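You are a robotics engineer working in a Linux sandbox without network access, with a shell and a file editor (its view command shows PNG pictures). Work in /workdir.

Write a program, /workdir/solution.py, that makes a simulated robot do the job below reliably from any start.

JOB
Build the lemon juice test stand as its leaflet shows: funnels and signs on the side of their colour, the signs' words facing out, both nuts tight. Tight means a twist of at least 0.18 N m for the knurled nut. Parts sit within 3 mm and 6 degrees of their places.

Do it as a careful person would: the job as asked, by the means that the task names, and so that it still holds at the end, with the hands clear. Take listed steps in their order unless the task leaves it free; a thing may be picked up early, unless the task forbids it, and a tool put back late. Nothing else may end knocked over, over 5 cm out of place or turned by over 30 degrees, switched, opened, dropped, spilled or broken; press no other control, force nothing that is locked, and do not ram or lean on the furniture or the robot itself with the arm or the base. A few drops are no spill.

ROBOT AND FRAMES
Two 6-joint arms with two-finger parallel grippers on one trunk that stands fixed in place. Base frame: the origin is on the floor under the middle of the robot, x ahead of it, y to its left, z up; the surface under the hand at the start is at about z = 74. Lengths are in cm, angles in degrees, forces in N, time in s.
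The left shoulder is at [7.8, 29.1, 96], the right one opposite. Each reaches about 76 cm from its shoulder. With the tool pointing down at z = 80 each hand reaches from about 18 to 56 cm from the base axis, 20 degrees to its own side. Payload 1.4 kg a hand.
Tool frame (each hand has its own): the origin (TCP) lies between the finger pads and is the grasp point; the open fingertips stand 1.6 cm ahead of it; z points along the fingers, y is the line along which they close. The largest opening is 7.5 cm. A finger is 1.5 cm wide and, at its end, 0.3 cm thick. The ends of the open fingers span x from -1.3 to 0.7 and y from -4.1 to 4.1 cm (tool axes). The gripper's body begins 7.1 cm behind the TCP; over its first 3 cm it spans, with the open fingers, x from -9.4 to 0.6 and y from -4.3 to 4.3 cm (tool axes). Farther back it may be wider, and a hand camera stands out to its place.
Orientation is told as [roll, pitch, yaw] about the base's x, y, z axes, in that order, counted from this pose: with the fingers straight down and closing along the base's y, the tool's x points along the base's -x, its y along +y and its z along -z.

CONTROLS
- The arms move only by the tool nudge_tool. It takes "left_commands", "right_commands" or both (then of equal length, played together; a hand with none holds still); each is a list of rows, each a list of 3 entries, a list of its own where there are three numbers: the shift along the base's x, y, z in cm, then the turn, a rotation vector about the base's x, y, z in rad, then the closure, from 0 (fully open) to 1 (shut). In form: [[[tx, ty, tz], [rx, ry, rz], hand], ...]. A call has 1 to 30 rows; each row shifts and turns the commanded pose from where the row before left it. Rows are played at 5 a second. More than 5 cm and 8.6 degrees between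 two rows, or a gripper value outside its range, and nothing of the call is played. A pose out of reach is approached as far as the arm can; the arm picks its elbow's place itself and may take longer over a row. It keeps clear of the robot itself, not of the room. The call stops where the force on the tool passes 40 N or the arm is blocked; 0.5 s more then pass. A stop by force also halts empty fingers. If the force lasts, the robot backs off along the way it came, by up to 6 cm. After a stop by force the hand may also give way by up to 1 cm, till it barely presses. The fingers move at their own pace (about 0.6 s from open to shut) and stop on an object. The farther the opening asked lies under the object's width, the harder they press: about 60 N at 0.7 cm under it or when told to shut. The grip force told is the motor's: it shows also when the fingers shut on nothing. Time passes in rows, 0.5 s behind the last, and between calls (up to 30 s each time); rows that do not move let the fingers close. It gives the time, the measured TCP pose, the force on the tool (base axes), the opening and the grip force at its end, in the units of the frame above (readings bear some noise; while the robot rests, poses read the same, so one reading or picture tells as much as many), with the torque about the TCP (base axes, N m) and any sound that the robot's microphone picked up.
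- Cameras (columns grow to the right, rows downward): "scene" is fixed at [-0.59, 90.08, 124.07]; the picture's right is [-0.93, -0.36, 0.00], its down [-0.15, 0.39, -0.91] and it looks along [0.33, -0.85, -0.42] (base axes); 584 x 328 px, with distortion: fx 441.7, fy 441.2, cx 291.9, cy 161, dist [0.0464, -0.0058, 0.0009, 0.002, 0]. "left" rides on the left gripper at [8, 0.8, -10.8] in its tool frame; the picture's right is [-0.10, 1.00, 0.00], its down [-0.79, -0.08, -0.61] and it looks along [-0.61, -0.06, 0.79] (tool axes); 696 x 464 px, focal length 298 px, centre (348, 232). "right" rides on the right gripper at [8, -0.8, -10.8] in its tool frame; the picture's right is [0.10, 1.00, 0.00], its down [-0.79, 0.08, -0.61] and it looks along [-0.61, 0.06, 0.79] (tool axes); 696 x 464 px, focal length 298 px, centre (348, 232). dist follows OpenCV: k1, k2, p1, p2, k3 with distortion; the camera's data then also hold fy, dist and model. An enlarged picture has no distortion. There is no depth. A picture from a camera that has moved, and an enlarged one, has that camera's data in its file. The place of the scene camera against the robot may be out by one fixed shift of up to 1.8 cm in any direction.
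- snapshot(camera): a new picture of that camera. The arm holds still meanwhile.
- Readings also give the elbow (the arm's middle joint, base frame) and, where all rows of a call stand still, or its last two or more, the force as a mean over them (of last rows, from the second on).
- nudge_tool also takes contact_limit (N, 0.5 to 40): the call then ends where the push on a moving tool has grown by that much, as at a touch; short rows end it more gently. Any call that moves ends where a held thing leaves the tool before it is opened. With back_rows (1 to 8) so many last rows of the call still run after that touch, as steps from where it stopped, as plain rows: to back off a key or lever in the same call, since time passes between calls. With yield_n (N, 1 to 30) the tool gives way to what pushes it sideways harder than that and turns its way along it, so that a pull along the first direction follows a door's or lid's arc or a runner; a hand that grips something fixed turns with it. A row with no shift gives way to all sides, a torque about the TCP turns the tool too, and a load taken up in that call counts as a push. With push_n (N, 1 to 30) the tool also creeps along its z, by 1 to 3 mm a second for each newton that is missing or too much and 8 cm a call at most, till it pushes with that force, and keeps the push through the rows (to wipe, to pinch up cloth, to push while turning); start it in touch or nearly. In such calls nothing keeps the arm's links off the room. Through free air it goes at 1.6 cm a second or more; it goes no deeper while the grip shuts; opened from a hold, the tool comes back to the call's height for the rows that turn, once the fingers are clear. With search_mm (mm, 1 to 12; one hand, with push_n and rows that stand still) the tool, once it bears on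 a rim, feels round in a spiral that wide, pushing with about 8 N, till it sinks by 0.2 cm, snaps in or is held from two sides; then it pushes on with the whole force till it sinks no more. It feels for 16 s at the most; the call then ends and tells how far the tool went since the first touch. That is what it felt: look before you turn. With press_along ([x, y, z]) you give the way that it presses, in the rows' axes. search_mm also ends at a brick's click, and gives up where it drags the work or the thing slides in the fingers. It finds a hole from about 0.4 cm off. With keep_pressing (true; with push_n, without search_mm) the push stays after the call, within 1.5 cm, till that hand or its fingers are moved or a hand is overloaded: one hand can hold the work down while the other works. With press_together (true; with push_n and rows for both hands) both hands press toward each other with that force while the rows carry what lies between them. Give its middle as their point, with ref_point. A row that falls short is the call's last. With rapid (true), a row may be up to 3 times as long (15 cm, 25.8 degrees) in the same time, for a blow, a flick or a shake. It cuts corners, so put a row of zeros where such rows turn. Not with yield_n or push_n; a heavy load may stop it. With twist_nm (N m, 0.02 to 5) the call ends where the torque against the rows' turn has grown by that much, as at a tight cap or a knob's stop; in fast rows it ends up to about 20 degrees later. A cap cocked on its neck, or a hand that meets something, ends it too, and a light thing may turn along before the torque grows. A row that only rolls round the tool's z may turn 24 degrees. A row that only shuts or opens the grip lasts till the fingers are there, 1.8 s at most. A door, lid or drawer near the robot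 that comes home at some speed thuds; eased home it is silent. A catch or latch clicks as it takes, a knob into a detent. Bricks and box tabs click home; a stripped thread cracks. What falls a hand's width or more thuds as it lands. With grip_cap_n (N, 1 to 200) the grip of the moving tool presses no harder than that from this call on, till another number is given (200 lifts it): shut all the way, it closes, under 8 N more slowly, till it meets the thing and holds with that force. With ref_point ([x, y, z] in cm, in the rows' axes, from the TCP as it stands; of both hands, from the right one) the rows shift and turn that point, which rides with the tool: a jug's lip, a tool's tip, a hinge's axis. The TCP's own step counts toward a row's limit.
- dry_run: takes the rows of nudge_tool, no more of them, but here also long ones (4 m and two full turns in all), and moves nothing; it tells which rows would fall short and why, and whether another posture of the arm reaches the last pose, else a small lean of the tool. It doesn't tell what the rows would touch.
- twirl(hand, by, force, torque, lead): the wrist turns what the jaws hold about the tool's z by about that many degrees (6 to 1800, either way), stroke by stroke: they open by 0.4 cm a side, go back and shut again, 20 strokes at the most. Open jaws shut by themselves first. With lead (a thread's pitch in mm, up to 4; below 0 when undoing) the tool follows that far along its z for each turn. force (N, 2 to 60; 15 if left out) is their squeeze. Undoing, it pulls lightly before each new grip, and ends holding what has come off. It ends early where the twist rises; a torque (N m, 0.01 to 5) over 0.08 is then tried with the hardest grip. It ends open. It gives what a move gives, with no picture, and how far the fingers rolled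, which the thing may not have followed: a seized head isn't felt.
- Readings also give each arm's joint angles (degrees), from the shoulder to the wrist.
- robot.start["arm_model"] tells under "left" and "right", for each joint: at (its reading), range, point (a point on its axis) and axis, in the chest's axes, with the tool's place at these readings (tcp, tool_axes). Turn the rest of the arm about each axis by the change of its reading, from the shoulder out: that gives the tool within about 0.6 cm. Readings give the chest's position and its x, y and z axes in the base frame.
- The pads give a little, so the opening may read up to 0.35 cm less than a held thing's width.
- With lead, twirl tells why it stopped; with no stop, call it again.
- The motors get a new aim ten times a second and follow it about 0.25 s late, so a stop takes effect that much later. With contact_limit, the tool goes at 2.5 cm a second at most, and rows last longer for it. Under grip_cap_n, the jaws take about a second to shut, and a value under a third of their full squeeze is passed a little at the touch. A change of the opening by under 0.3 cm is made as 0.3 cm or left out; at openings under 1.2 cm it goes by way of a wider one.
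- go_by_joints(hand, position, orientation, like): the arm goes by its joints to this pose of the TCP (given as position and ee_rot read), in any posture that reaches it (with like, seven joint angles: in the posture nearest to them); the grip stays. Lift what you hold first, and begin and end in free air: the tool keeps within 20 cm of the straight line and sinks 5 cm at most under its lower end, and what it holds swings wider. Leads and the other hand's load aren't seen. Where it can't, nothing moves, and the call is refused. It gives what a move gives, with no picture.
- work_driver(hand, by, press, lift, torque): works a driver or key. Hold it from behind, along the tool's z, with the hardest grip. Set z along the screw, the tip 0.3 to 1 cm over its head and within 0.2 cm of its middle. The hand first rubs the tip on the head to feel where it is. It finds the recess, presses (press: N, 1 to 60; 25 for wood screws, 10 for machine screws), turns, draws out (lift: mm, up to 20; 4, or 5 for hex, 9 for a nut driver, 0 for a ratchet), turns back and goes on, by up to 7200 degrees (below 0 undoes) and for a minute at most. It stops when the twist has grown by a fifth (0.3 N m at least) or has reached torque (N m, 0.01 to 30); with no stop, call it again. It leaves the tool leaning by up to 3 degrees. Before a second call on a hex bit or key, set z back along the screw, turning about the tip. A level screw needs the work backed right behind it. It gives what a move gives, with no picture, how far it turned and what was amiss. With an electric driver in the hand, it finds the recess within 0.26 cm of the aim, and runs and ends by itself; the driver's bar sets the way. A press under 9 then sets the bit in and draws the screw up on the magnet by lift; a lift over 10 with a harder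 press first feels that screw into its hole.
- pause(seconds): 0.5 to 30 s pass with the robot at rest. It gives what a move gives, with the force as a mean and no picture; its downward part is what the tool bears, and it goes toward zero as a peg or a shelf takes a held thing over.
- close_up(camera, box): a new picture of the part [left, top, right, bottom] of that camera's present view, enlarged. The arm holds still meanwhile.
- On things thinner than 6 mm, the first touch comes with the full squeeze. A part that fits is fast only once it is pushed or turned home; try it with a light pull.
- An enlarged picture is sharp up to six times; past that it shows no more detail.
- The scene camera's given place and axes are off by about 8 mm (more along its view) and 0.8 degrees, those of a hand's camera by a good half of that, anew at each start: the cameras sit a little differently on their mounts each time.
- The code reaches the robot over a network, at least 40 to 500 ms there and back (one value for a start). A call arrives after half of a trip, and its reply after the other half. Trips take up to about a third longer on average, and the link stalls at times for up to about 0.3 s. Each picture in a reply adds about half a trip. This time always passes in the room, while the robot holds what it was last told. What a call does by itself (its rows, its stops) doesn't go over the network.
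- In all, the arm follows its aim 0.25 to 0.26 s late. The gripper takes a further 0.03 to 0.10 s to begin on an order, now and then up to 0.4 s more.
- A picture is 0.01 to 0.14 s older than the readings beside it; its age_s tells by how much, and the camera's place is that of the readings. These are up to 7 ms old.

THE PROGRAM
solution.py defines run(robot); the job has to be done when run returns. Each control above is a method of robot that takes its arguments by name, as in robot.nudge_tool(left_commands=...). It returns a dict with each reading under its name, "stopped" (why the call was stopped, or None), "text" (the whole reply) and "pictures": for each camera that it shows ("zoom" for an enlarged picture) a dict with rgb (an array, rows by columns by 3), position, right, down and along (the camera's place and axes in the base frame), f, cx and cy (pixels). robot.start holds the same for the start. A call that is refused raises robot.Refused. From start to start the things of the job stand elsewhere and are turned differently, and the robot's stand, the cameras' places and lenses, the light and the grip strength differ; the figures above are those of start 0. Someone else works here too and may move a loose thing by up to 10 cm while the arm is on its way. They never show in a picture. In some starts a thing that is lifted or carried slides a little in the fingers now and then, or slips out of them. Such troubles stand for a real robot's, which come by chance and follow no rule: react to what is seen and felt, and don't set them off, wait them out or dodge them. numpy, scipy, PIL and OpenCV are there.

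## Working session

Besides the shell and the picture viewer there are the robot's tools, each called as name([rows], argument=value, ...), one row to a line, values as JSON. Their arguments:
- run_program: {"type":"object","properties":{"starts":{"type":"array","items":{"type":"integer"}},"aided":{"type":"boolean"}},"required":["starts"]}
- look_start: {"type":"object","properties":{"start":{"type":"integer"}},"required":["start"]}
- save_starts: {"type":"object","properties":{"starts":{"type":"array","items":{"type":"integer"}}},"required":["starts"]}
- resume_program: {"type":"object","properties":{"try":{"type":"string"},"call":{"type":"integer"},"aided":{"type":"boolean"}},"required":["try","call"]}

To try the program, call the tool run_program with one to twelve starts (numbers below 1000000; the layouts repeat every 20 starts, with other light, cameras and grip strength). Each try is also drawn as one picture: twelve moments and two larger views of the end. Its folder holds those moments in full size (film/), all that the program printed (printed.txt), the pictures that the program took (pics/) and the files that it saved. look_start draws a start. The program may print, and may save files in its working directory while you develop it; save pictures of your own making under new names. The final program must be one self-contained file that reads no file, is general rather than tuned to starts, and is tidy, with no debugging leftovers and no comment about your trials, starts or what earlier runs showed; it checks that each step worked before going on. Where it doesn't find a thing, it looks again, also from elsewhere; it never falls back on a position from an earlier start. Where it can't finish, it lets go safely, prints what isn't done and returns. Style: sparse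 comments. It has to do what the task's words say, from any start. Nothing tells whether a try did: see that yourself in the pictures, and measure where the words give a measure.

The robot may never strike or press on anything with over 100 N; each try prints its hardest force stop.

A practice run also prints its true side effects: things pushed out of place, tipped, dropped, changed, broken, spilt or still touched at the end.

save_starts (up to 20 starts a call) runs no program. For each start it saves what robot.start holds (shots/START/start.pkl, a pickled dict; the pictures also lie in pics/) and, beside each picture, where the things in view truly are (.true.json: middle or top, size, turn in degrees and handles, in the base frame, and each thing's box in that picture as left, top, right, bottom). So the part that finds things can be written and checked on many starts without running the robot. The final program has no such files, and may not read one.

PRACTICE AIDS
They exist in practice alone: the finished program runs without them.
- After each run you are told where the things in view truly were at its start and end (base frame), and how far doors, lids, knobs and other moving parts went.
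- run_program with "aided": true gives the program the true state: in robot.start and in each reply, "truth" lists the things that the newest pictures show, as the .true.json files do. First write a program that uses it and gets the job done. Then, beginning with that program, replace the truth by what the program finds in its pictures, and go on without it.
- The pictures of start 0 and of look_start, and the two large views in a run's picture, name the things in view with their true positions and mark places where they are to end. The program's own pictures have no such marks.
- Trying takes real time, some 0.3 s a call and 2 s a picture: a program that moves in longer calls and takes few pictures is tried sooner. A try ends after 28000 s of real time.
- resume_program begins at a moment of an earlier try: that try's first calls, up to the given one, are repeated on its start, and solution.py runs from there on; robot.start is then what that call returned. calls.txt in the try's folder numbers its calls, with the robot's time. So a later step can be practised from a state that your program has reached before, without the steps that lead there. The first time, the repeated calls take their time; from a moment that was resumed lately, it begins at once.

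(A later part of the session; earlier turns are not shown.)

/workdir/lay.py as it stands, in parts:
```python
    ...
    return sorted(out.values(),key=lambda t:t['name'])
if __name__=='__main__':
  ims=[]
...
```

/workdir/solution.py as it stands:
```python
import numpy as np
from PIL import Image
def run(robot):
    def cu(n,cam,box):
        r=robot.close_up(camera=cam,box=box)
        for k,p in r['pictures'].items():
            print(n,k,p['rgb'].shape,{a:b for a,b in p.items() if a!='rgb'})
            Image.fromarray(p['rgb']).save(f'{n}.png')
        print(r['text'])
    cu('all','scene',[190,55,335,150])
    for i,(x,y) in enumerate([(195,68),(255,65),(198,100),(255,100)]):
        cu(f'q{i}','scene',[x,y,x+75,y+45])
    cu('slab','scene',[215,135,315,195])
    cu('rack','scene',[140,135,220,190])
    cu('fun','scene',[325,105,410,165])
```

run_program(starts=[11])

```text
start 11: the program ran to its end; ended at 2 s after 8 calls; force stops 0; side effects: none; picture: runs/003_start11/film.png
truly, at the start (base frame, cm): marble slab middle [58.0, -1.2, 75.1], turned 80.0 degrees; funnel bridge middle [41.0, 0.0, 74.6], turned -95.0 degrees; square post middle [61.7, 33.3, 81.4], turned -93.0 degrees; test glass middle [30.5, -6.9, 77.8], turned -15.0 degrees; blue sign middle [55.5, 25.6, 77.7], turned -93.0 degrees; blue funnel middle [71.3, -45.9, 76.7], turned 121.0 degrees; pip sieve middle [50.5, -24.3, 75.6], turned -109.0 degrees; reamer cone middle [31.7, -15.3, 76.7], turned -78.0 degrees; square post middle [61.3, 26.1, 81.4], turned -93.0 degrees; test glass middle [76.3, 28.4, 77.8], turned -35.0 degrees; red sign middle [55.9, 34.4, 77.7], turned -93.0 degrees; red funnel middle [65.0, -30.8, 76.7], turned 86.0 degrees;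 pip sieve middle [45.6, -47.4, 75.6], turned 3.0 degrees; reamer cone middle [37.8, -30.0, 76.7], turned 153.0 degrees; knurled nut middle [41.1, 17.7, 74.8], turned -1.0 degrees; knurled nut middle [39.2, 35.1, 74.8], turned 98.0 degrees
truly, at the end (base frame, cm): marble slab middle [58.0, -1.2, 75.1], turned 80.0 degrees; funnel bridge middle [41.0, 0.0, 74.6], turned -95.0 degrees; square post middle [61.7, 33.3, 81.4], turned -93.0 degrees; test glass middle [30.5, -6.9, 77.8], turned -15.0 degrees; blue sign middle [55.5, 25.6, 77.7], turned -93.0 degrees; blue funnel middle [71.3, -45.9, 76.7], turned 121.0 degrees; pip sieve middle [50.5, -24.3, 75.6], turned -109.0 degrees; reamer cone middle [31.7, -15.3, 76.7], turned -78.0 degrees; square post middle [61.3, 26.1, 81.4], turned -93.0 degrees; test glass middle [76.3, 28.4, 77.8], turned -35.0 degrees; red sign middle [55.9, 34.4, 77.7], turned -93.0 degrees; red funnel middle [65.0, -30.8, 76.7], turned 86.0 degrees; pip sieve middle [45.6, -47.4, 75.6], turned 3.0 degrees; reamer cone middle [37.8, -30.0, 76.7], turned 153.0 degrees; knurled nut middle [41.1, 17.7, 74.8], turned -1.0 degrees; knurled nut middle [39.2, 35.1, 74.8], turned 98.0 degrees
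all zoom (327, 584, 3) {'position': array([ -6.28,  -8.35, 221.85]), 'right': array([-0.0387, -0.9993,  0.    ]), 'down': array([-0.9129,  0.0353, -0.4067]), 'along': array([ 0.4064, -0.0157, -0.9136]), 'f': 1523.2, 'cx': 393.2, 'cy': 365.1, 'age_s': 0.055}
3.45 times; it has an f, cx and cy of its own
q0 zoom (327, 584, 3) {'position': array([ -6.28,  -8.35, 221.85]), 'right': array([-0.0387, -0.9993,  0.    ]), 'down': array([-0.9129,  0.0353, -0.4067]), 'along': array([ 0.4064, -0.0157, -0.9136]), 'f': 3218.8, 'cx': 724.3, 'cy': 677.2, 'age_s': 0.03}
7.29 times; it has an f, cx and cy of its own
q1 zoom (327, 584, 3) {'position': array([ -6.28,  -8.35, 221.85]), 'right': array([-0.0387, -0.9993,  0.    ]), 'down': array([-0.9129,  0.0353, -0.4067]), 'along': array([ 0.4064, -0.0157, -0.9136]), 'f': 3212.9, 'cx': 287.7, 'cy': 698.1, 'age_s': 0.038}
7.27 times; it has an f, cx and cy of its own
q2 zoom (327, 584, 3) {'position': array([ -6.28,  -8.35, 221.85]), 'right': array([-0.0387, -0.9993,  0.    ]), 'down': array([-0.9129,  0.0353, -0.4067]), 'along': array([ 0.4064, -0.0157, -0.9136]), 'f': 3207.1, 'cx': 701.3, 'cy': 443.3, 'age_s': 0.046}
7.26 times; it has an f, cx and cy of its own
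q3 zoom (327, 584, 3) {'position': array([ -6.28,  -8.35, 221.85]), 'right': array([-0.0387, -0.9993,  0.    ]), 'down': array([-0.9129,  0.0353, -0.4067]), 'along': array([ 0.4064, -0.0157, -0.9136]), 'f': 3207.1, 'cx': 287.7, 'cy': 443.3, 'age_s': 0.04}
7.26 times; it has an f, cx and cy of its own
slab zoom (327, 584, 3) {'position': array([ -6.28,  -8.35, 221.85]), 'right': array([-0.0387, -0.9993,  0.    ]), 'down': array([-0.9129,  0.0353, -0.4067]), 'along': array([ 0.4064, -0.0157, -0.9136]), 'f': 2406.4, 'cx': 438.4, 'cy': 141.9, 'age_s': 0.025}
5.45 times; it has an f, cx and cy of its own
rack zoom (327, 584, 3) {'position': array([ -6.28,  -8.35, 221.85]), 'right': array([-0.0387, -0.9993,  0.    ]), 'down': array([-0.9129,  0.0353, -0.4067]), 'along': array([ 0.4064, -0.0157, -0.9136]), 'f': 2624.9, 'cx': 955.2, 'cy': 154.8, 'age_s': 0.042}
5.94 times; it has an f, cx and cy of its own
fun zoom (327, 584, 3) {'position': array([ -6.28,  -8.35, 221.85]), 'right': array([-0.0387, -0.9993,  0.    ]), 'down': array([-0.9129,  0.0353, -0.4067]), 'along': array([ 0.4064, -0.0157, -0.9136]), 'f': 2409.7, 'cx': -118.8, 'cy': 305.3, 'age_s': 0.047}
5.46 times; it has an f, cx and cy of its own
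```

```bash
cd /workdir; ls -R runs/003_start11 | head -50; cat runs/003_start11/calls.txt; python3 -c "
import cv2,numpy as np
d='runs/003_start11/'
import glob
f=lambda n: cv2.resize(cv2.imread(glob.glob(d+'**/'+n+'.png',recursive=True)[0]),None,fx=1.6,fy=1.6,interpolation=cv2.INTER_CUBIC)
cv2.imwrite('v/a.png',np.vstack([np.hstack([f('q0'),f('q1')]),np.hstack([f('q2'),f('q3')]),np.hstack([f('slab'),f('rack')])]))
"
```

```text
runs/003_start11:
all.png
calls.txt
film
film.png
fun.png
pics
printed.txt
q0.png
q1.png
q2.png
q3.png
rack.png
slab.png
solution.py

runs/003_start11/film:
00_0s.png
01_0s.png
02_0s.png
03_0s.png
04_0s.png
05_0s.png
06_2s.png
07_2s.png
08_2s.png
09_2s.png
10_2s.png
11_2s.png

runs/003_start11/pics:
000_left.json
000_left.png
000_right.json
000_right.png
000_scene.json
000_scene.png
001_zoom.json
001_zoom.png
002_zoom.json
002_zoom.png
003_zoom.json
003_zoom.png
004_zoom.json
004_zoom.png
005_zoom.json
005_zoom.png
006_zoom.json
006_zoom.png
007_zoom.json
1 0.1 s close_up
2 0.3 s close_up
3 0.6 s close_up
4 0.8 s close_up
5 1.1 s close_up
6 1.3 s close_up
7 1.6 s close_up
8 1.8 s close_up
```

View /workdir/v/a.png

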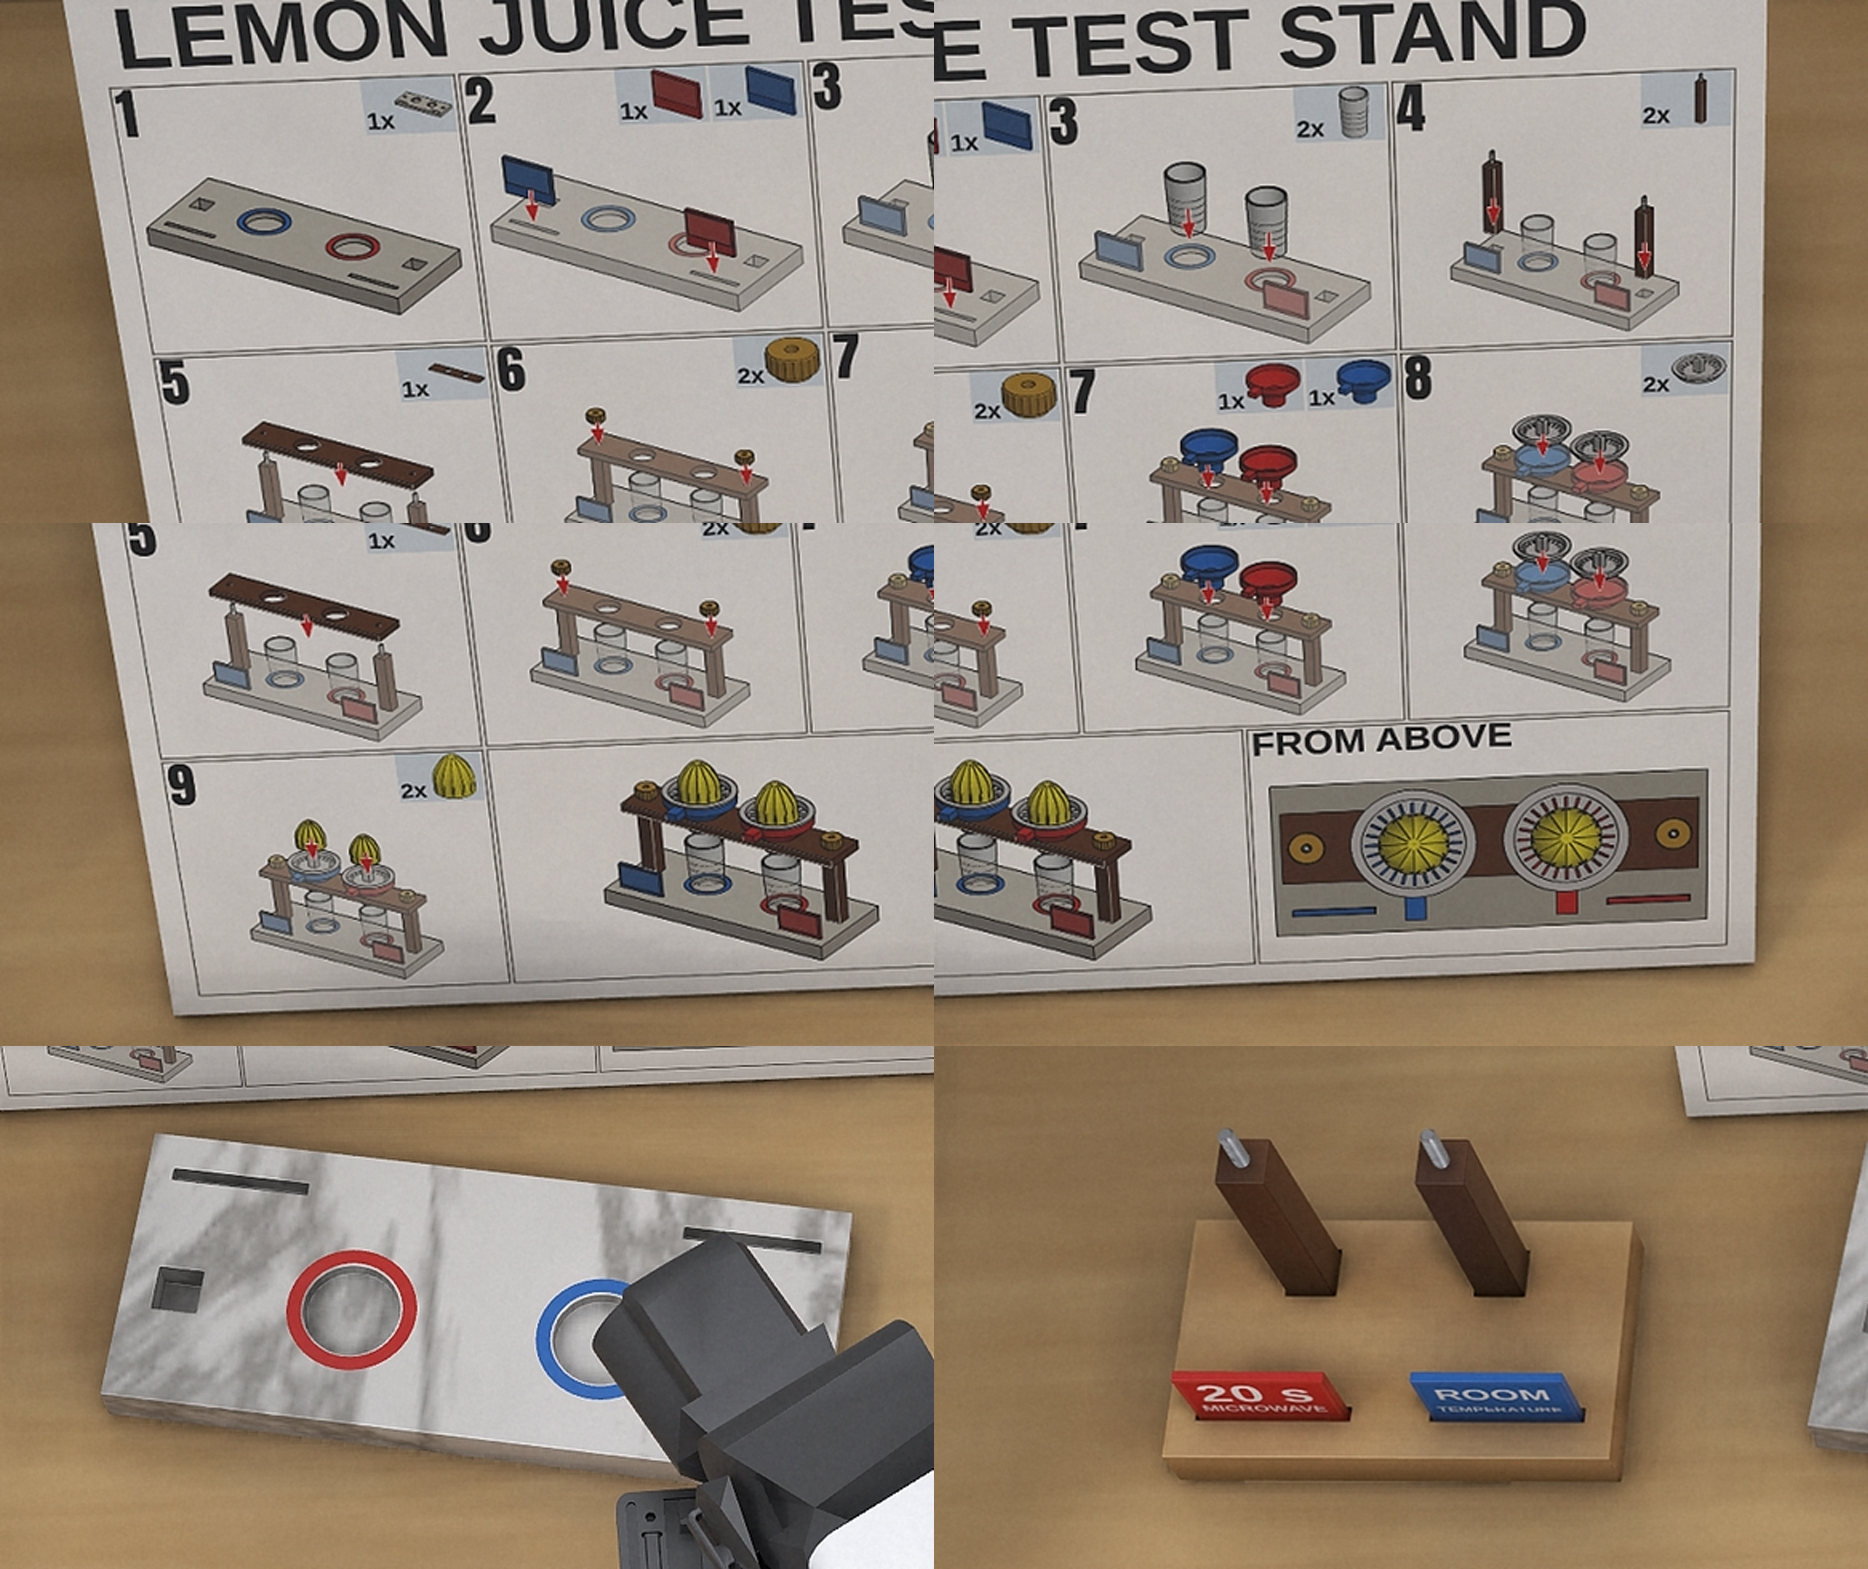

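View /workdir/runs/003_start11/film.png

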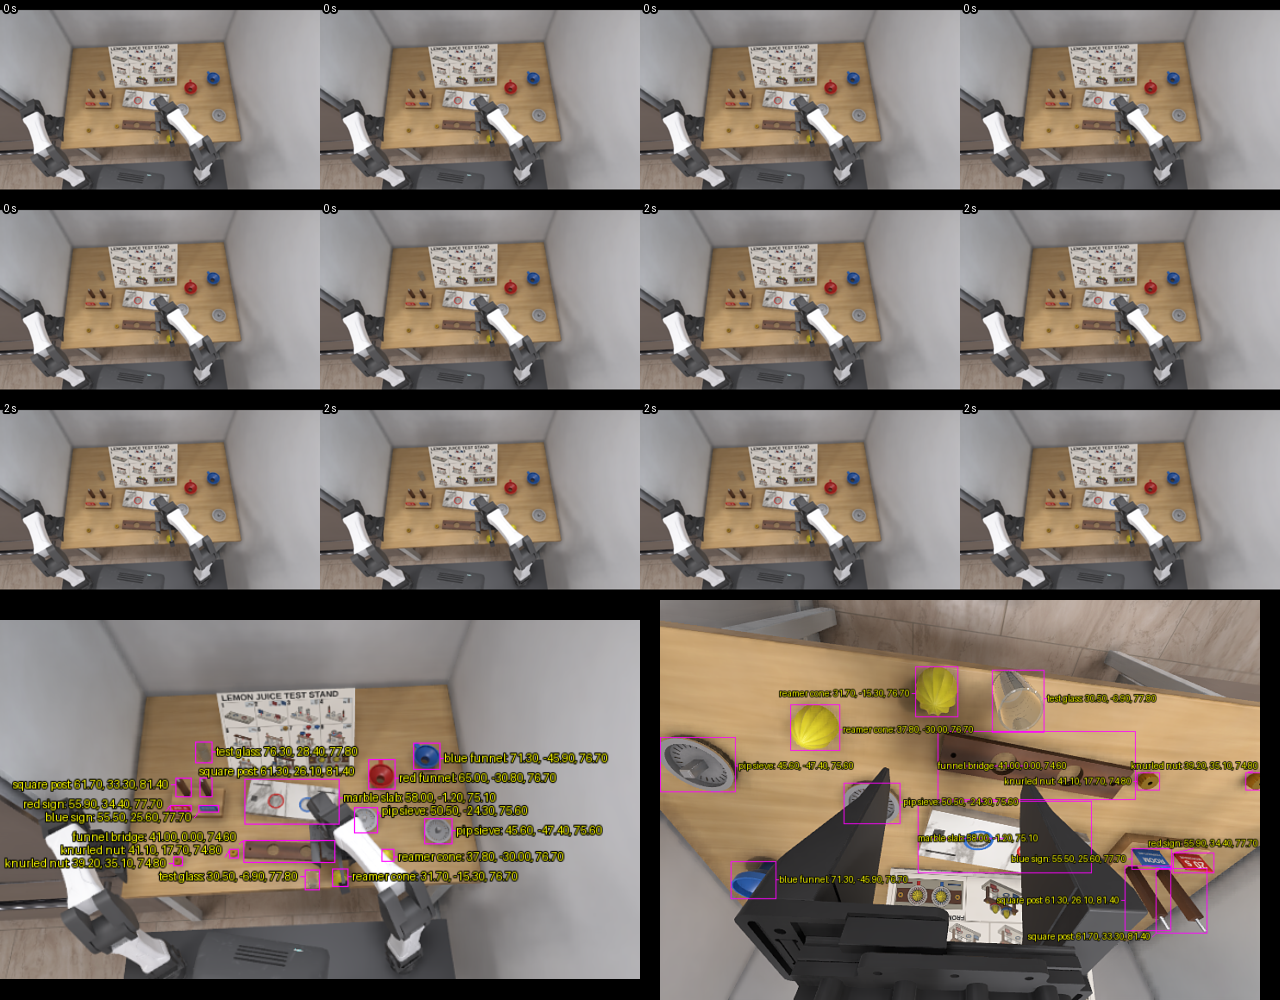

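```bash
cd /workdir; cat > kin0.py <<'E'
import pickle,numpy as np
from scipy.spatial.transform import Rotation as Ro
for i in (0,5,8,19):
    d=pickle.load(open(f'shots/{i}/start.pkl','rb'))
    for h in('left','right'):
        m=d['arm_model'][h]
        P=np.array(m['point']);A=np.array(m['axis']);q=np.array(m['at'],float)
        tcp=np.array(m['tcp']);T=np.array(m['tool_axes']).T
        q0=np.array([0,0,0,0,0,90,0.])
        for j in range(7):
            if j==2: continue
            R=Ro.from_rotvec(A[j]/np.linalg.norm(A[j])*np.radians(q0[j]-q[j])).as_matrix()
            c=P[j].copy()
            P[j+1:]=(P[j+1:]-c)@R.T+c;A[j+1:]=A[j+1:]@R.T;tcp=R@(tcp-c)+c;T=R@T
        np.set_printoptions(precision=2,suppress=True,linewidth=200)
        print(i,h,P.ravel(),tcp);
        if i==0: print(A,T)
        print(d['chest position'],d['chest axes'])
E
python3 kin0.py
```

```text
0 left [ 6.   30.   -4.09  8.   30.    0.    8.   30.    0.    8.   30.   26.4   2.   30.   50.9  -1.95 30.   58.31  2.   30.   61.84] [ 6.39 30.   74.94]
[[ 0.  0. -1.]
 [-0.  1.  0.]
 [ 0.  0.  0.]
 [-0.  1.  0.]
 [-0.  1.  0.]
 [-1. -0. -0.]
 [ 0. -0. -1.]] [[ 1. -0. -0.]
 [ 0.  1.  0.]
 [ 0. -0.  1.]]
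[0.0, -0.01, 95.98] [[1.0, -0.0002, 0.0], [0.0002, 1.0, 0.0], [0.0, 0.0, 1.0]]
0 right [  6.   -30.    -4.09   8.   -30.    -0.     8.   -30.    -0.     8.   -29.99  26.41   2.   -30.    50.9   -1.94 -30.    58.3    2.   -30.    61.83] [  6.41 -30.    74.93]
[[ 0.  0.  1.]
 [ 0.  1.  0.]
 [ 0.  0.  0.]
 [ 0.  1.  0.]
 [ 0.  1.  0.]
 [ 1. -0. -0.]
 [ 0.  0.  1.]] [[ 1.  0.  0.]
 [-0.  1.  0.]
 [-0. -0.  1.]]
[0.0, -0.01, 95.98] [[1.0, -0.0002, 0.0], [0.0002, 1.0, 0.0], [0.0, 0.0, 1.0]]
5 left [ 6.   30.   -4.09  8.01 30.    0.    8.01 30.    0.    8.   30.   26.4   2.01 30.   50.9  -1.94 30.   58.3   2.01 30.   61.83] [ 6.41 30.   74.93]
[0.0, -0.0, 95.99] [[1.0, -0.0002, 0.0], [0.0002, 1.0, 0.0], [0.0, 0.0, 1.0]]
5 right [  6.   -30.    -4.09   8.   -30.     0.     8.   -30.     0.     8.   -30.    26.4    2.   -30.    50.89  -1.95 -30.    58.3    2.   -30.    61.83] [  6.4  -30.    74.93]
[0.0, -0.0, 95.99] [[1.0, -0.0002, 0.0], [0.0002, 1.0, 0.0], [0.0, 0.0, 1.0]]
8 left [ 6.   30.   -4.09  8.   30.    0.    8.   30.    0.    8.   30.   26.4   2.   30.   50.91 -1.95 29.99 58.3   2.   30.   61.84] [ 6.41 30.   74.94]
[-0.01, 0.0, 96.0] [[1.0, -0.0002, 0.0], [0.0002, 1.0, 0.0], [0.0, 0.0, 1.0]]
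8 right [  6.   -30.    -4.09   8.   -30.     0.     8.   -30.     0.     8.   -30.    26.4    2.   -30.    50.9   -1.94 -30.    58.31   2.01 -30.    61.84] [  6.4  -30.    74.94]
[-0.01, 0.0, 96.0] [[1.0, -0.0002, 0.0], [0.0002, 1.0, 0.0], [0.0, 0.0, 1.0]]
19 left [ 6.   30.   -4.09  8.   30.    0.    8.   30.    0.    8.   29.99 26.4   2.   30.   50.9  -1.96 29.99 58.31  1.99 29.99 61.84] [ 6.39 29.99 74.94]
[-0.01, 0.01, 96.01] [[1.0, -0.0002, 0.0], [0.0002, 1.0, 0.0], [0.0, 0.0, 1.0]]
19 right [  6.   -30.    -4.09   8.   -30.     0.     8.   -30.     0.     8.   -29.99  26.4    2.01 -30.    50.9   -1.94 -30.    58.3    2.01 -30.    61.83] [  6.41 -30.    74.93]
[-0.01, 0.01, 96.01] [[1.0, -0.0002, 0.0], [0.0002, 1.0, 0.0], [0.0, 0.0, 1.0]]
```

```bash
cd /workdir; mkdir -p dev; cat > dev/base.py <<'E'
import pickle, time
import numpy as np, cv2
from scipy.spatial.transform import Rotation as Ro
R0=np.diag([-1.,1,-1])
SG={'left':-1,'right':1}
def rot(ax,deg):
    v=np.zeros(3);v['xyz'.index(ax)]=np.radians(deg);return Ro.from_rotvec(v).as_matrix()
def ee2R(e): return Ro.from_euler('xyz',e,degrees=True).as_matrix()@R0
def R2ee(R): return Ro.from_matrix(R@R0).as_euler('xyz',degrees=True)
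def fk(h,q):
    s=SG[h];q1,q2,_,q4,q5,q6,q7=q
    R=rot('z',s*q1);p=np.array([6,-30*s,96.])+R@[2,0,0]
    R=R@rot('y',q2);p=p+R@[0,0,26.4]
    R=R@rot('y',q4);p=p+R@[-6,0,24.5]
    R=R@rot('y',q5);p=p+R@[0,0,7.4]
    R=R@rot('x',s*(q6-90))@rot('z',s*q7)
    return p+R@[4.4,0,16.63],R
def ik(h,p,R):
    s=SG[h];w=p-R@[4.4,0,16.63]-[6,-30*s,96.]
    ph=np.degrees(np.arctan2(w[1],w[0]));M=rot('z',-ph)@R
    b=np.degrees(np.arctan2(M[0,2],M[2,2]))%360;c=np.degrees(np.arcsin(-M[1,2]))
    N=rot('x',-c)@rot('y',-b)@M;r=np.degrees(np.arctan2(N[1,0],N[0,0]))
    x=np.hypot(w[0],w[1])-2-7.4*np.sin(np.radians(b));z=w[2]-7.4*np.cos(np.radians(b))
    L1,L2=26.4,np.hypot(6,24.5);d=np.hypot(x,z)
    ce=(d*d-L1*L1-L2*L2)/(2*L1*L2)
    if ce>1: return None
    e=np.arccos(ce);q2=np.degrees(np.arctan2(x,z)-np.arctan2(L2*np.sin(e),L1+L2*np.cos(e)))
    q4=np.degrees(e+np.arctan2(6,24.5))
    return np.array([s*ph,q2,0,q4,b-q2-q4,90+s*c,s*r])
def toolR(yaw=0,tilt=0,roll=0):
    return rot('z',yaw)@rot('y',-tilt)@rot('z',roll)@R0
CAM={'left':(np.array([8,.8,-10.8]),np.array([[-.1,1,0],[-.79,-.08,-.61],[-.61,-.06,.79]]).T),
     'right':(np.array([8,-.8,-10.8]),np.array([[.1,1,0],[-.79,.08,-.61],[-.61,.06,.79]]).T)}
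class Bot:
    def __init__(s,robot):
        s.r=robot;s.log=[];s.last=robot.start;s.cmd={};s.g={'left':0,'right':0}
        for h in SG: s.cmd[h]=s.pose(h)
        s.log.append(('start',{},robot.start,None))
    def pose(s,h): return np.array(s.last[h+'_position']),ee2R(s.last[h+'_ee_rot'])
    def call(s,name,**kw):
        t=time.time();r=getattr(s.r,name)(**kw)
        if 'left_position' in r: s.last=r
        s.log.append((name,kw,r,dict(s.cmd)));s.dt=time.time()-t
        return r
    def move(s,h,p,R=None,g=None,step=3.,rstep=7.,hold=0,**kw):
        p0,Ra=s.cmd[h];p=np.array(p,float);R=Ra if R is None else R
        if g is not None: s.g[h]=g
        rv=Ro.from_matrix(R@Ra.T).as_rotvec()
        n=max(1,int(np.ceil(max(np.linalg.norm(p-p0)/step,np.degrees(np.linalg.norm(rv))/rstep))))
        rows=[[((p-p0)/n).tolist(),(rv/n).tolist(),s.g[h]]]*n+[[[0,0,0],[0,0,0],s.g[h]]]*hold
        s.cmd[h]=(p,R)
        for i in range(0,len(rows),30):
            r=s.call('nudge_tool',**{h+'_commands':rows[i:i+30]},**kw)
            if r['stopped']: break
        pm,Rm=s.pose(h)
        print(h,'t',r['time_s'],'cmd',p.round(2),'err',(pm-p).round(2),np.degrees(Ro.from_matrix(Rm@R.T).as_rotvec()).round(1),'F',r[h+'_contact_force'],'w',r[h+'_grip_width'],r[h+'_finger_force'],r['stopped'],'real %.1f'%s.dt,list(r.get('pictures',{})))
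        return r
    def snap(s,c): return s.call('snapshot',camera=c)['pictures'][c]
    def zoom_at(s,h,X,size,pic=None):
        p,R=s.pose(h);c=p+R@CAM[h][0];v=(R@CAM[h][1]).T@(np.array(X)-c)
        u=298*v[:2]/v[2]+[348,232];w=298*size/v[2]/2
        box=[max(0,u[0]-1.5*w),max(0,u[1]-w),min(696,u[0]+1.5*w),min(464,u[1]+w)]
        return s.call('close_up',camera=h,box=[int(b) for b in box])['pictures']['zoom']
    def look_pose(s,h,X,dist,yaw,tilt,up=20):
        R=toolR(yaw,tilt);d=CAM[h][1]@[0,-np.sin(np.radians(up)),np.cos(np.radians(up))]
        return np.array(X)-R@(CAM[h][0]+dist*d),R
    def save(s): pickle.dump(s.log,open('log.pkl','wb'))
E
cat > dev/e1.py <<'E'
def run(robot):
    b=Bot(robot)
    try:
        h='right'
        p,R=b.cmd[h]
        r=b.move(h,p);print(r['text'])
        b.move(h,p);b.move(h,p)
        b.move('left',[25,35,100],toolR())
        b.move(h,[25,-15,100],toolR())
        for X,sz,views in (([36.3,-21.1,75.6],11,[(0,0),(10,20)]),([40.6,-33.1,76.7],9,[(0,0),(0,25)]),([53.4,-21.8,76.7],14,[(10,0),(10,20),(10,45)])):
            for yaw,tilt in views:
                p,R=b.look_pose(h,X,26,yaw,tilt,15);print(ik(h,p,R))
                b.move(h,p,R,hold=2);b.snap(h);b.zoom_at(h,X,sz)
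        b.move(h,[25,-30,100],toolR())
        h='left'
        for X,sz,views in (([44,4,76],22,[(-10,0),(-30,20)]),([50,33,80],18,[(0,0),(0,25)]),([27.2,35.1,77.8],10,[(0,0)]),([35.6,23.3,74.8],5,[(0,0),(-10,15)])):
            for yaw,tilt in views:
                p,R=b.look_pose(h,X,30 if sz>12 else 27,yaw,tilt,15);print(ik(h,p,R))
                b.move(h,p,R,hold=2);b.snap(h);b.zoom_at(h,X,sz)
    finally: b.save()
E
cat dev/base.py dev/e1.py > solution.py; python3 -c "
exec(open('dev/base.py').read())
for i in range(3):
  d=pickle.load(open(f'shots/{i}/start.pkl','rb'))
  for h in SG:
    p,R=fk(h,d[h+'_joint angles']);print(p.round(2),d[h+'_position'],R2ee(R).round(1),d[h+'_ee_rot'],ik(h,p,R).round(1))
    c=d['pictures'][h];R=ee2R(d[h+'_ee_rot']);print(R.T@(c['position']-d[h+'_position']),(R.T@np.array([c['right'],c['down'],c['along']]).T).T.round(3).ravel(),c['f'])
"
```

```text
[29.74 15.1  99.79] [29.73, 15.13, 99.76] [-1.5 -0.  -0.6] [-1.4, 0.1, -0.6] [27.3  9.6  0.  90.1 79.6 88.7 26.7]
[  8.03002238   0.76233304 -10.80785311] [-0.096  0.995 -0.    -0.787 -0.076 -0.613 -0.61  -0.059  0.79 ] 298.4
[ 25.95  -7.65 100.24] [25.95, -7.67, 100.24] [1.1 0.1 1.1] [1.2, 0.1, 1.1] [42.2 12.5  0.  85.6 81.2 89.1 41.1]
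[  7.93855114  -0.73371259 -10.72387857] [ 0.098  0.995 -0.    -0.787  0.077 -0.612 -0.609  0.06   0.791] 298.4
[32.18  8.26 96.03] [32.19, 8.25, 96.06] [-0.8 -0.3 -1.2] [-0.8, -0.3, -1.2] [35.3 22.4  0.  82.1 74.8 89.5 34.1]
[  8.03413629   0.74027177 -10.78360106] [-0.096  0.995 -0.    -0.787 -0.076 -0.612 -0.609 -0.058  0.791] 298.4
[ 25.24  -9.87 101.72] [25.24, -9.89, 101.74] [ 1.3 -0.1  1.1] [1.3, -0.1, 1.1] [40.   8.2  0.  87.3 83.6 89.  38.9]
[  8.00081604  -0.69358759 -10.70247069] [ 0.098  0.995 -0.001 -0.787  0.076 -0.612 -0.609  0.061  0.791] 298.4
[21.25 50.87 97.86] [21.27, 50.85, 97.87] [1.1 0.2 0.8] [1.1, 0.1, 0.8] [-46.3   2.6   0.  102.3  74.4  90.9 -45.5]
[  7.95122204   0.80776751 -10.77261713] [-0.098  0.995 -0.002 -0.787 -0.078 -0.612 -0.61  -0.058  0.791] 298.4
[26.96 -5.39 95.82] [26.98, -5.36, 95.85] [-0.3 -1.1  0.9] [-0.3, -1.2, 0.9] [44.7 17.5  0.  89.1 72.8 91.  43.8]
[  7.98075094  -0.8774602  -10.73504439] [ 0.098  0.995 -0.002 -0.787  0.076 -0.613 -0.61   0.061  0.79 ] 298.4
```

run_program(starts=[0])

```text
start 0: the program ran to its end; ended at 49 s after 48 calls; force stops 0; side effects: none; picture: runs/004_start0/film.png
truly, at the start (base frame, cm): marble slab middle [44.0, 4.0, 75.1], turned -101.0 degrees; funnel bridge middle [30.9, 4.5, 74.6], turned -90.0 degrees; square post middle [52.0, 36.6, 81.4], turned -79.0 degrees; test glass middle [27.8, 44.2, 77.8], turned -43.0 degrees; blue sign middle [47.8, 27.7, 77.7], turned -79.0 degrees; blue funnel middle [66.7, -37.2, 76.7], turned -74.0 degrees; pip sieve middle [36.3, -21.1, 75.6], turned 177.0 degrees; reamer cone middle [21.5, 0.7, 76.7], turned 163.0 degrees; square post middle [53.3, 29.5, 81.4], turned -79.0 degrees; test glass middle [27.2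, 35.1, 77.8], turned 159.0 degrees; red sign middle [46.1, 36.3, 77.7], turned -79.0 degrees; red funnel middle [53.4, -21.8, 76.7], turned -118.0 degrees; pip sieve middle [30.1, -34.3, 75.6], turned -23.0 degrees; reamer cone middle [40.6, -33.1, 76.7], turned -130.0 degrees; knurled nut middle [35.6, 23.3, 74.8], turned -103.0 degrees; knurled nut middle [23.8, 7.9, 74.8], turned 1.0 degrees
truly, at the end (base frame, cm): marble slab middle [44.0, 4.0, 75.1], turned -101.0 degrees; funnel bridge middle [30.9, 4.5, 74.6], turned -90.0 degrees; square post middle [52.0, 36.6, 81.4], turned -79.0 degrees; test glass middle [27.8, 44.2, 77.8], turned -43.0 degrees; blue sign middle [47.8, 27.7, 77.7], turned -79.0 degrees; blue funnel middle [66.7, -37.2, 76.7], turned -74.0 degrees; pip sieve middle [36.3, -21.1, 75.6], turned 177.0 degrees; reamer cone middle [21.5, 0.7, 76.7], turned 163.0 degrees; square post middle [53.3, 29.5, 81.4], turned -79.0 degrees; test glass middle [27.2, 35.1, 77.8], turned 159.0 degrees; red sign middle [46.1, 36.3, 77.7], turned -79.0 degrees; red funnel middle [53.4, -21.8, 76.7], turned -118.0 degrees; pip sieve middle [30.1, -34.3, 75.6], turned -23.0 degrees; reamer cone middle [40.6, -33.1, 76.7], turned -130.0 degrees; knurled nut middle [35.6, 23.3, 74.8], turned -103.0 degrees; knurled nut middle [23.8, 7.9, 74.8], turned 1.0 degrees
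3.27  89.84] err [-0.12 -0.03  0.16] [-0.6 -0.9 -0.8] F [-5.3, 1.6, -1.1] w 7.5 0.1 None real 0.5 []
[ -7.69552908  -7.65050392   0.         136.63532062  26.21315029
  86.75576516  -6.98199602]
right t 16.5 cmd [ 33.23 -33.27  87.77] err [ 0.03  0.17 -0.14] [-0.1  1.4 -0.8] F [4.8, 0.9, 0.5] w 7.5 0.2 None real 0.5 []
None
right t 19.5 cmd [ 51.46 -22.31  89.84] err [ 1.4  -0.17  0.55] [ 1.3 -5.7  0.2] F [-7.9, -1.7, -1.5] w 7.5 0.1 None real 0.5 []
[ 9.53790239 25.82668514  0.         94.78100526 39.3929085  89.84195482
 -0.43423081]
right t 21.9 cmd [ 47.15 -23.07  88.37] err [-0.92 -0.44 -1.04] [-0.1  1.6  0.3] F [6.2, 0.9, 0.1] w 7.5 0.1 None real 0.4 []
[  9.35420005   7.2955178    0.         140.41079159 -12.7044896
  89.54335531  -0.4566592 ]
right t 24.4 cmd [ 42.88 -23.83  84.58] err [-0.84 -0.36 -0.87] [-0.4  1.4  0.3] F [3.2, -0.3, -2.1] w 7.5 0.1 None real 0.4 []
right t 27.6 cmd [ 25. -30. 100.] err [ 0.18 -0.06 -0.6 ] [ 0.2 -1.8  0.3] F [-0.4, 1.2, -2.7] w 7.5 0.0 None real 0.5 []
[33.59116684 48.21990486  0.         48.09398568 83.68610946 90.
 23.59116684]
left t 31.1 cmd [40.57  4.93 92.83] err [ 0.   -0.42  0.52] [-1.7 -0.5 -0.4] F [-8.9, 4.9, -3.1] w 7.5 0.0 None real 0.8 []
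[ 35.18264329  14.52739126   0.         105.02529762  40.52262914
  91.77043393   4.87164374]
left t 33.9 cmd [36.29  8.82 90.6 ] err [-0.24  0.01 -0.62] [-0.1  2.2  1. ] F [5.6, -2.5, 0.7] w 7.5 0.1 None real 0.5 []
[-4.22968484 44.43266187  0.         45.55030191 90.01703622 90.
 -4.22968484]
left t 37.7 cmd [46.46 33.32 96.83] err [ 0.42 -0.31  0.  ] [ 0.2 -3.1  0.6] F [-9.4, -0.9, -4.7] w 7.5 0.1 None real 0.6 []
[ -6.18016184   2.11967087   0.         113.03225146  39.97575102
  87.3923123   -5.60500436]
left t 40.3 cmd [39.68 33.32 93.76] err [-0.16  0.01 -0.51] [0.4 1.6 0.8] F [5.7, -0.1, 2.0] w 7.5 0.1 None real 0.4 []
[-12.87545595  -5.63947858   0.         124.04270155  61.59677703
  90.         -12.87545595]
left t 43.3 cmd [24.81 35.31 91.87] err [ 0.78 -0.12 -0.31] [-0.6 -1.3  0.4] F [4.7, -0.3, 1.6] w 7.5 0.0 None real 0.5 []
[ 11.6091761   14.44329075   0.         109.42041888  56.13629037
  90.          11.6091761 ]
left t 46.0 cmd [33.21 23.51 88.87] err [-1.04 -0.13 -0.05] [-1.   1.  -0.5] F [-5.2, 2.3, -0.9] w 7.5 0.0 None real 0.5 []
[ 12.94904672  -5.78647424   0.         133.26601936  37.53942601
  90.76295504   2.84872882]
left t 48.4 cmd [29.78 24.54 87.77] err [-0.25 -0.31 -0.18] [-1.   1.7  1.1] F [4.2, 0.2, 0.5] w 7.5 0.1 None real 0.4 []
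```

```bash
cd /workdir; head -42 runs/004_start0/printed.txt; ls runs/004_start0/pics | grep png | tr '\n' ' '; cat > mont.py <<'E'
import sys,cv2,numpy as np,glob
def mont(files,out,cols=3,w=620):
    ims=[]
    for f in files:
        im=cv2.imread(f) if isinstance(f,str) else f
        h=int(w*464/696);s=min(w/im.shape[1],h/im.shape[0]);im=cv2.resize(im,None,fx=s,fy=s,interpolation=cv2.INTER_AREA if s<1 else cv2.INTER_CUBIC)
        c=np.zeros((h,w,3),np.uint8);c[:im.shape[0],:im.shape[1]]=im[:h,:w]
        if isinstance(f,str): cv2.putText(c,f.split('/')[-1][:-4],(4,16),0,0.55,(0,255,0),1)
        ims.append(c)
    while len(ims)%cols: ims.append(np.zeros_like(ims[0]))
    cv2.imwrite(out,np.vstack([np.hstack(ims[i:i+cols]) for i in range(0,len(ims),cols)]))
if __name__=='__main__':
    mont(sys.argv[4:],sys.argv[1],int(sys.argv[2]),int(sys.argv[3]))
E
python3 mont.py v/a.png 4 490 runs/004_start0/pics/*zoom.png
```

```text
right t 0.9 cmd [ 25.95  -7.67 100.24] err [-0.01  0.02  0.  ] [0. 0. 0.] F [0.1, -0.3, -0.1] w 7.5 0.0 None real 0.2 []
time_s: 0.9
left_position: [29.74, 15.15, 99.76]
left_ee_rot: [-1.5, 0.0, -0.5]
left_contact_force: [0.2, 0.0, 0.5]
left_mean force: [0.09, 0.26, 0.01]
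left_torque: [-0.01, 0.0, -0.02]
left_grip_width: 7.5
left_finger_force: 0.0
left_joint angles: [27.2, 9.6, 0.0, 90.1, 79.6, 88.7, 26.7]
left_elbow: [11.68, 27.08, 121.99]
right_position: [25.94, -7.65, 100.24]
right_ee_rot: [1.2, 0.1, 1.1]
right_contact_force: [0.1, -0.3, -0.1]
right_mean force: [-0.21, 0.28, -0.11]
right_torque: [0.04, -0.03, 0.01]
right_grip_width: 7.5
right_finger_force: 0.0
right_joint angles: [42.2, 12.5, 0.0, 85.6, 81.2, 89.0, 41.1]
right_elbow: [11.68, -24.8, 121.8]
right joints allow a turn about the tool's z of: [70.0, -170.0]
chest position: [0.0, -0.01, 95.98]
chest axes: [[1.0, 0.0, 0.0], [0.0, 1.0, 0.0], [0.0, 0.0, 1.0]]
right t 1.8 cmd [ 25.95  -7.67 100.24] err [-0.01  0.02  0.  ] [0. 0. 0.] F [-0.3, -0.2, 0.7] w 7.5 0.1 None real 0.2 []
right t 2.7 cmd [ 25.95  -7.67 100.24] err [-0.01  0.02  0.  ] [0. 0. 0.] F [-0.1, 0.9, 0.2] w 7.5 0.0 None real 0.2 []
left t 4.8 cmd [ 25.  35. 100.] err [ 0.04 -0.37 -0.16] [-0.4  0.4  1.8] F [3.9, 0.0, 2.4] w 7.5 0.2 None real 0.4 []
right t 6.2 cmd [ 25. -15. 100.] err [-0.25  0.25 -0.13] [-0.4  1.7 -1.2] F [2.0, 3.0, 2.3] w 7.5 0.0 None real 0.3 []
[ 14.95172922  17.74692898   0.         105.39040836  56.86266266
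  90.          14.95172922]
right t 8.5 cmd [ 34.3  -21.27  88.74] err [-0.4   0.5   0.56] [ 0.2  0.2 -0.6] F [-2.3, 0.1, 0.5] w 7.5 0.0 None real 0.6 []
[ 18.09237886  -7.87897813   0.         136.96564548  31.09691034
  92.75963058   7.61024832]
right t 11.1 cmd [ 30.05 -22.37  87.27] err [-0.06  0.03 -0.31] [ 0.5  1.9 -1. ] F [4.8, 0.9, 0.1] w 7.5 0.1 None real 0.4 []
[-5.04874902 23.92216765  0.         94.20162586 61.87620649 90.
 -5.04874902]
right t 13.8 cmd [ 38.6  -33.27  89.84] err [-0.12 -0.03  0.16] [-0.6 -0.9 -0.8] F [-5.3, 1.6, -1.1] w 7.5 0.1 None real 0.5 []
[ -7.69552908  -7.65050392   0.         136.63532062  26.21315029
  86.75576516  -6.98199602]
right t 16.5 cmd [ 33.23 -33.27  87.77] err [ 0.03  0.17 -0.14] [-0.1  1.4 -0.8] F [4.8, 0.9, 0.5] w 7.5 0.2 None real 0.5 []
None
right t 19.5 cmd [ 51.46 -22.31  89.84] err [ 1.4  -0.17  0.55] [ 1.3 -5.7  0.2] F [-7.9, -1.7, -1.5] w 7.5 0.1 None real 0.5 []
[ 9.53790239 25.82668514  0.         94.78100526 39.3929085  89.84195482
000_left.png 000_right.png 000_scene.png 008_right.png 009_zoom.png 011_right.png 013_zoom.png 015_right.png 016_zoom.png 019_right.png 020_zoom.png 022_right.png 023_zoom.png 026_right.png 027_zoom.png 029_right.png 030_zoom.png 034_left.png 035_zoom.png 038_left.png 039_zoom.png 041_left.png 042_zoom.png 045_left.png 046_zoom.png 048_left.png 049_zoom.png 052_left.png 053_zoom.png 055_left.png 056_zoom.png 
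```

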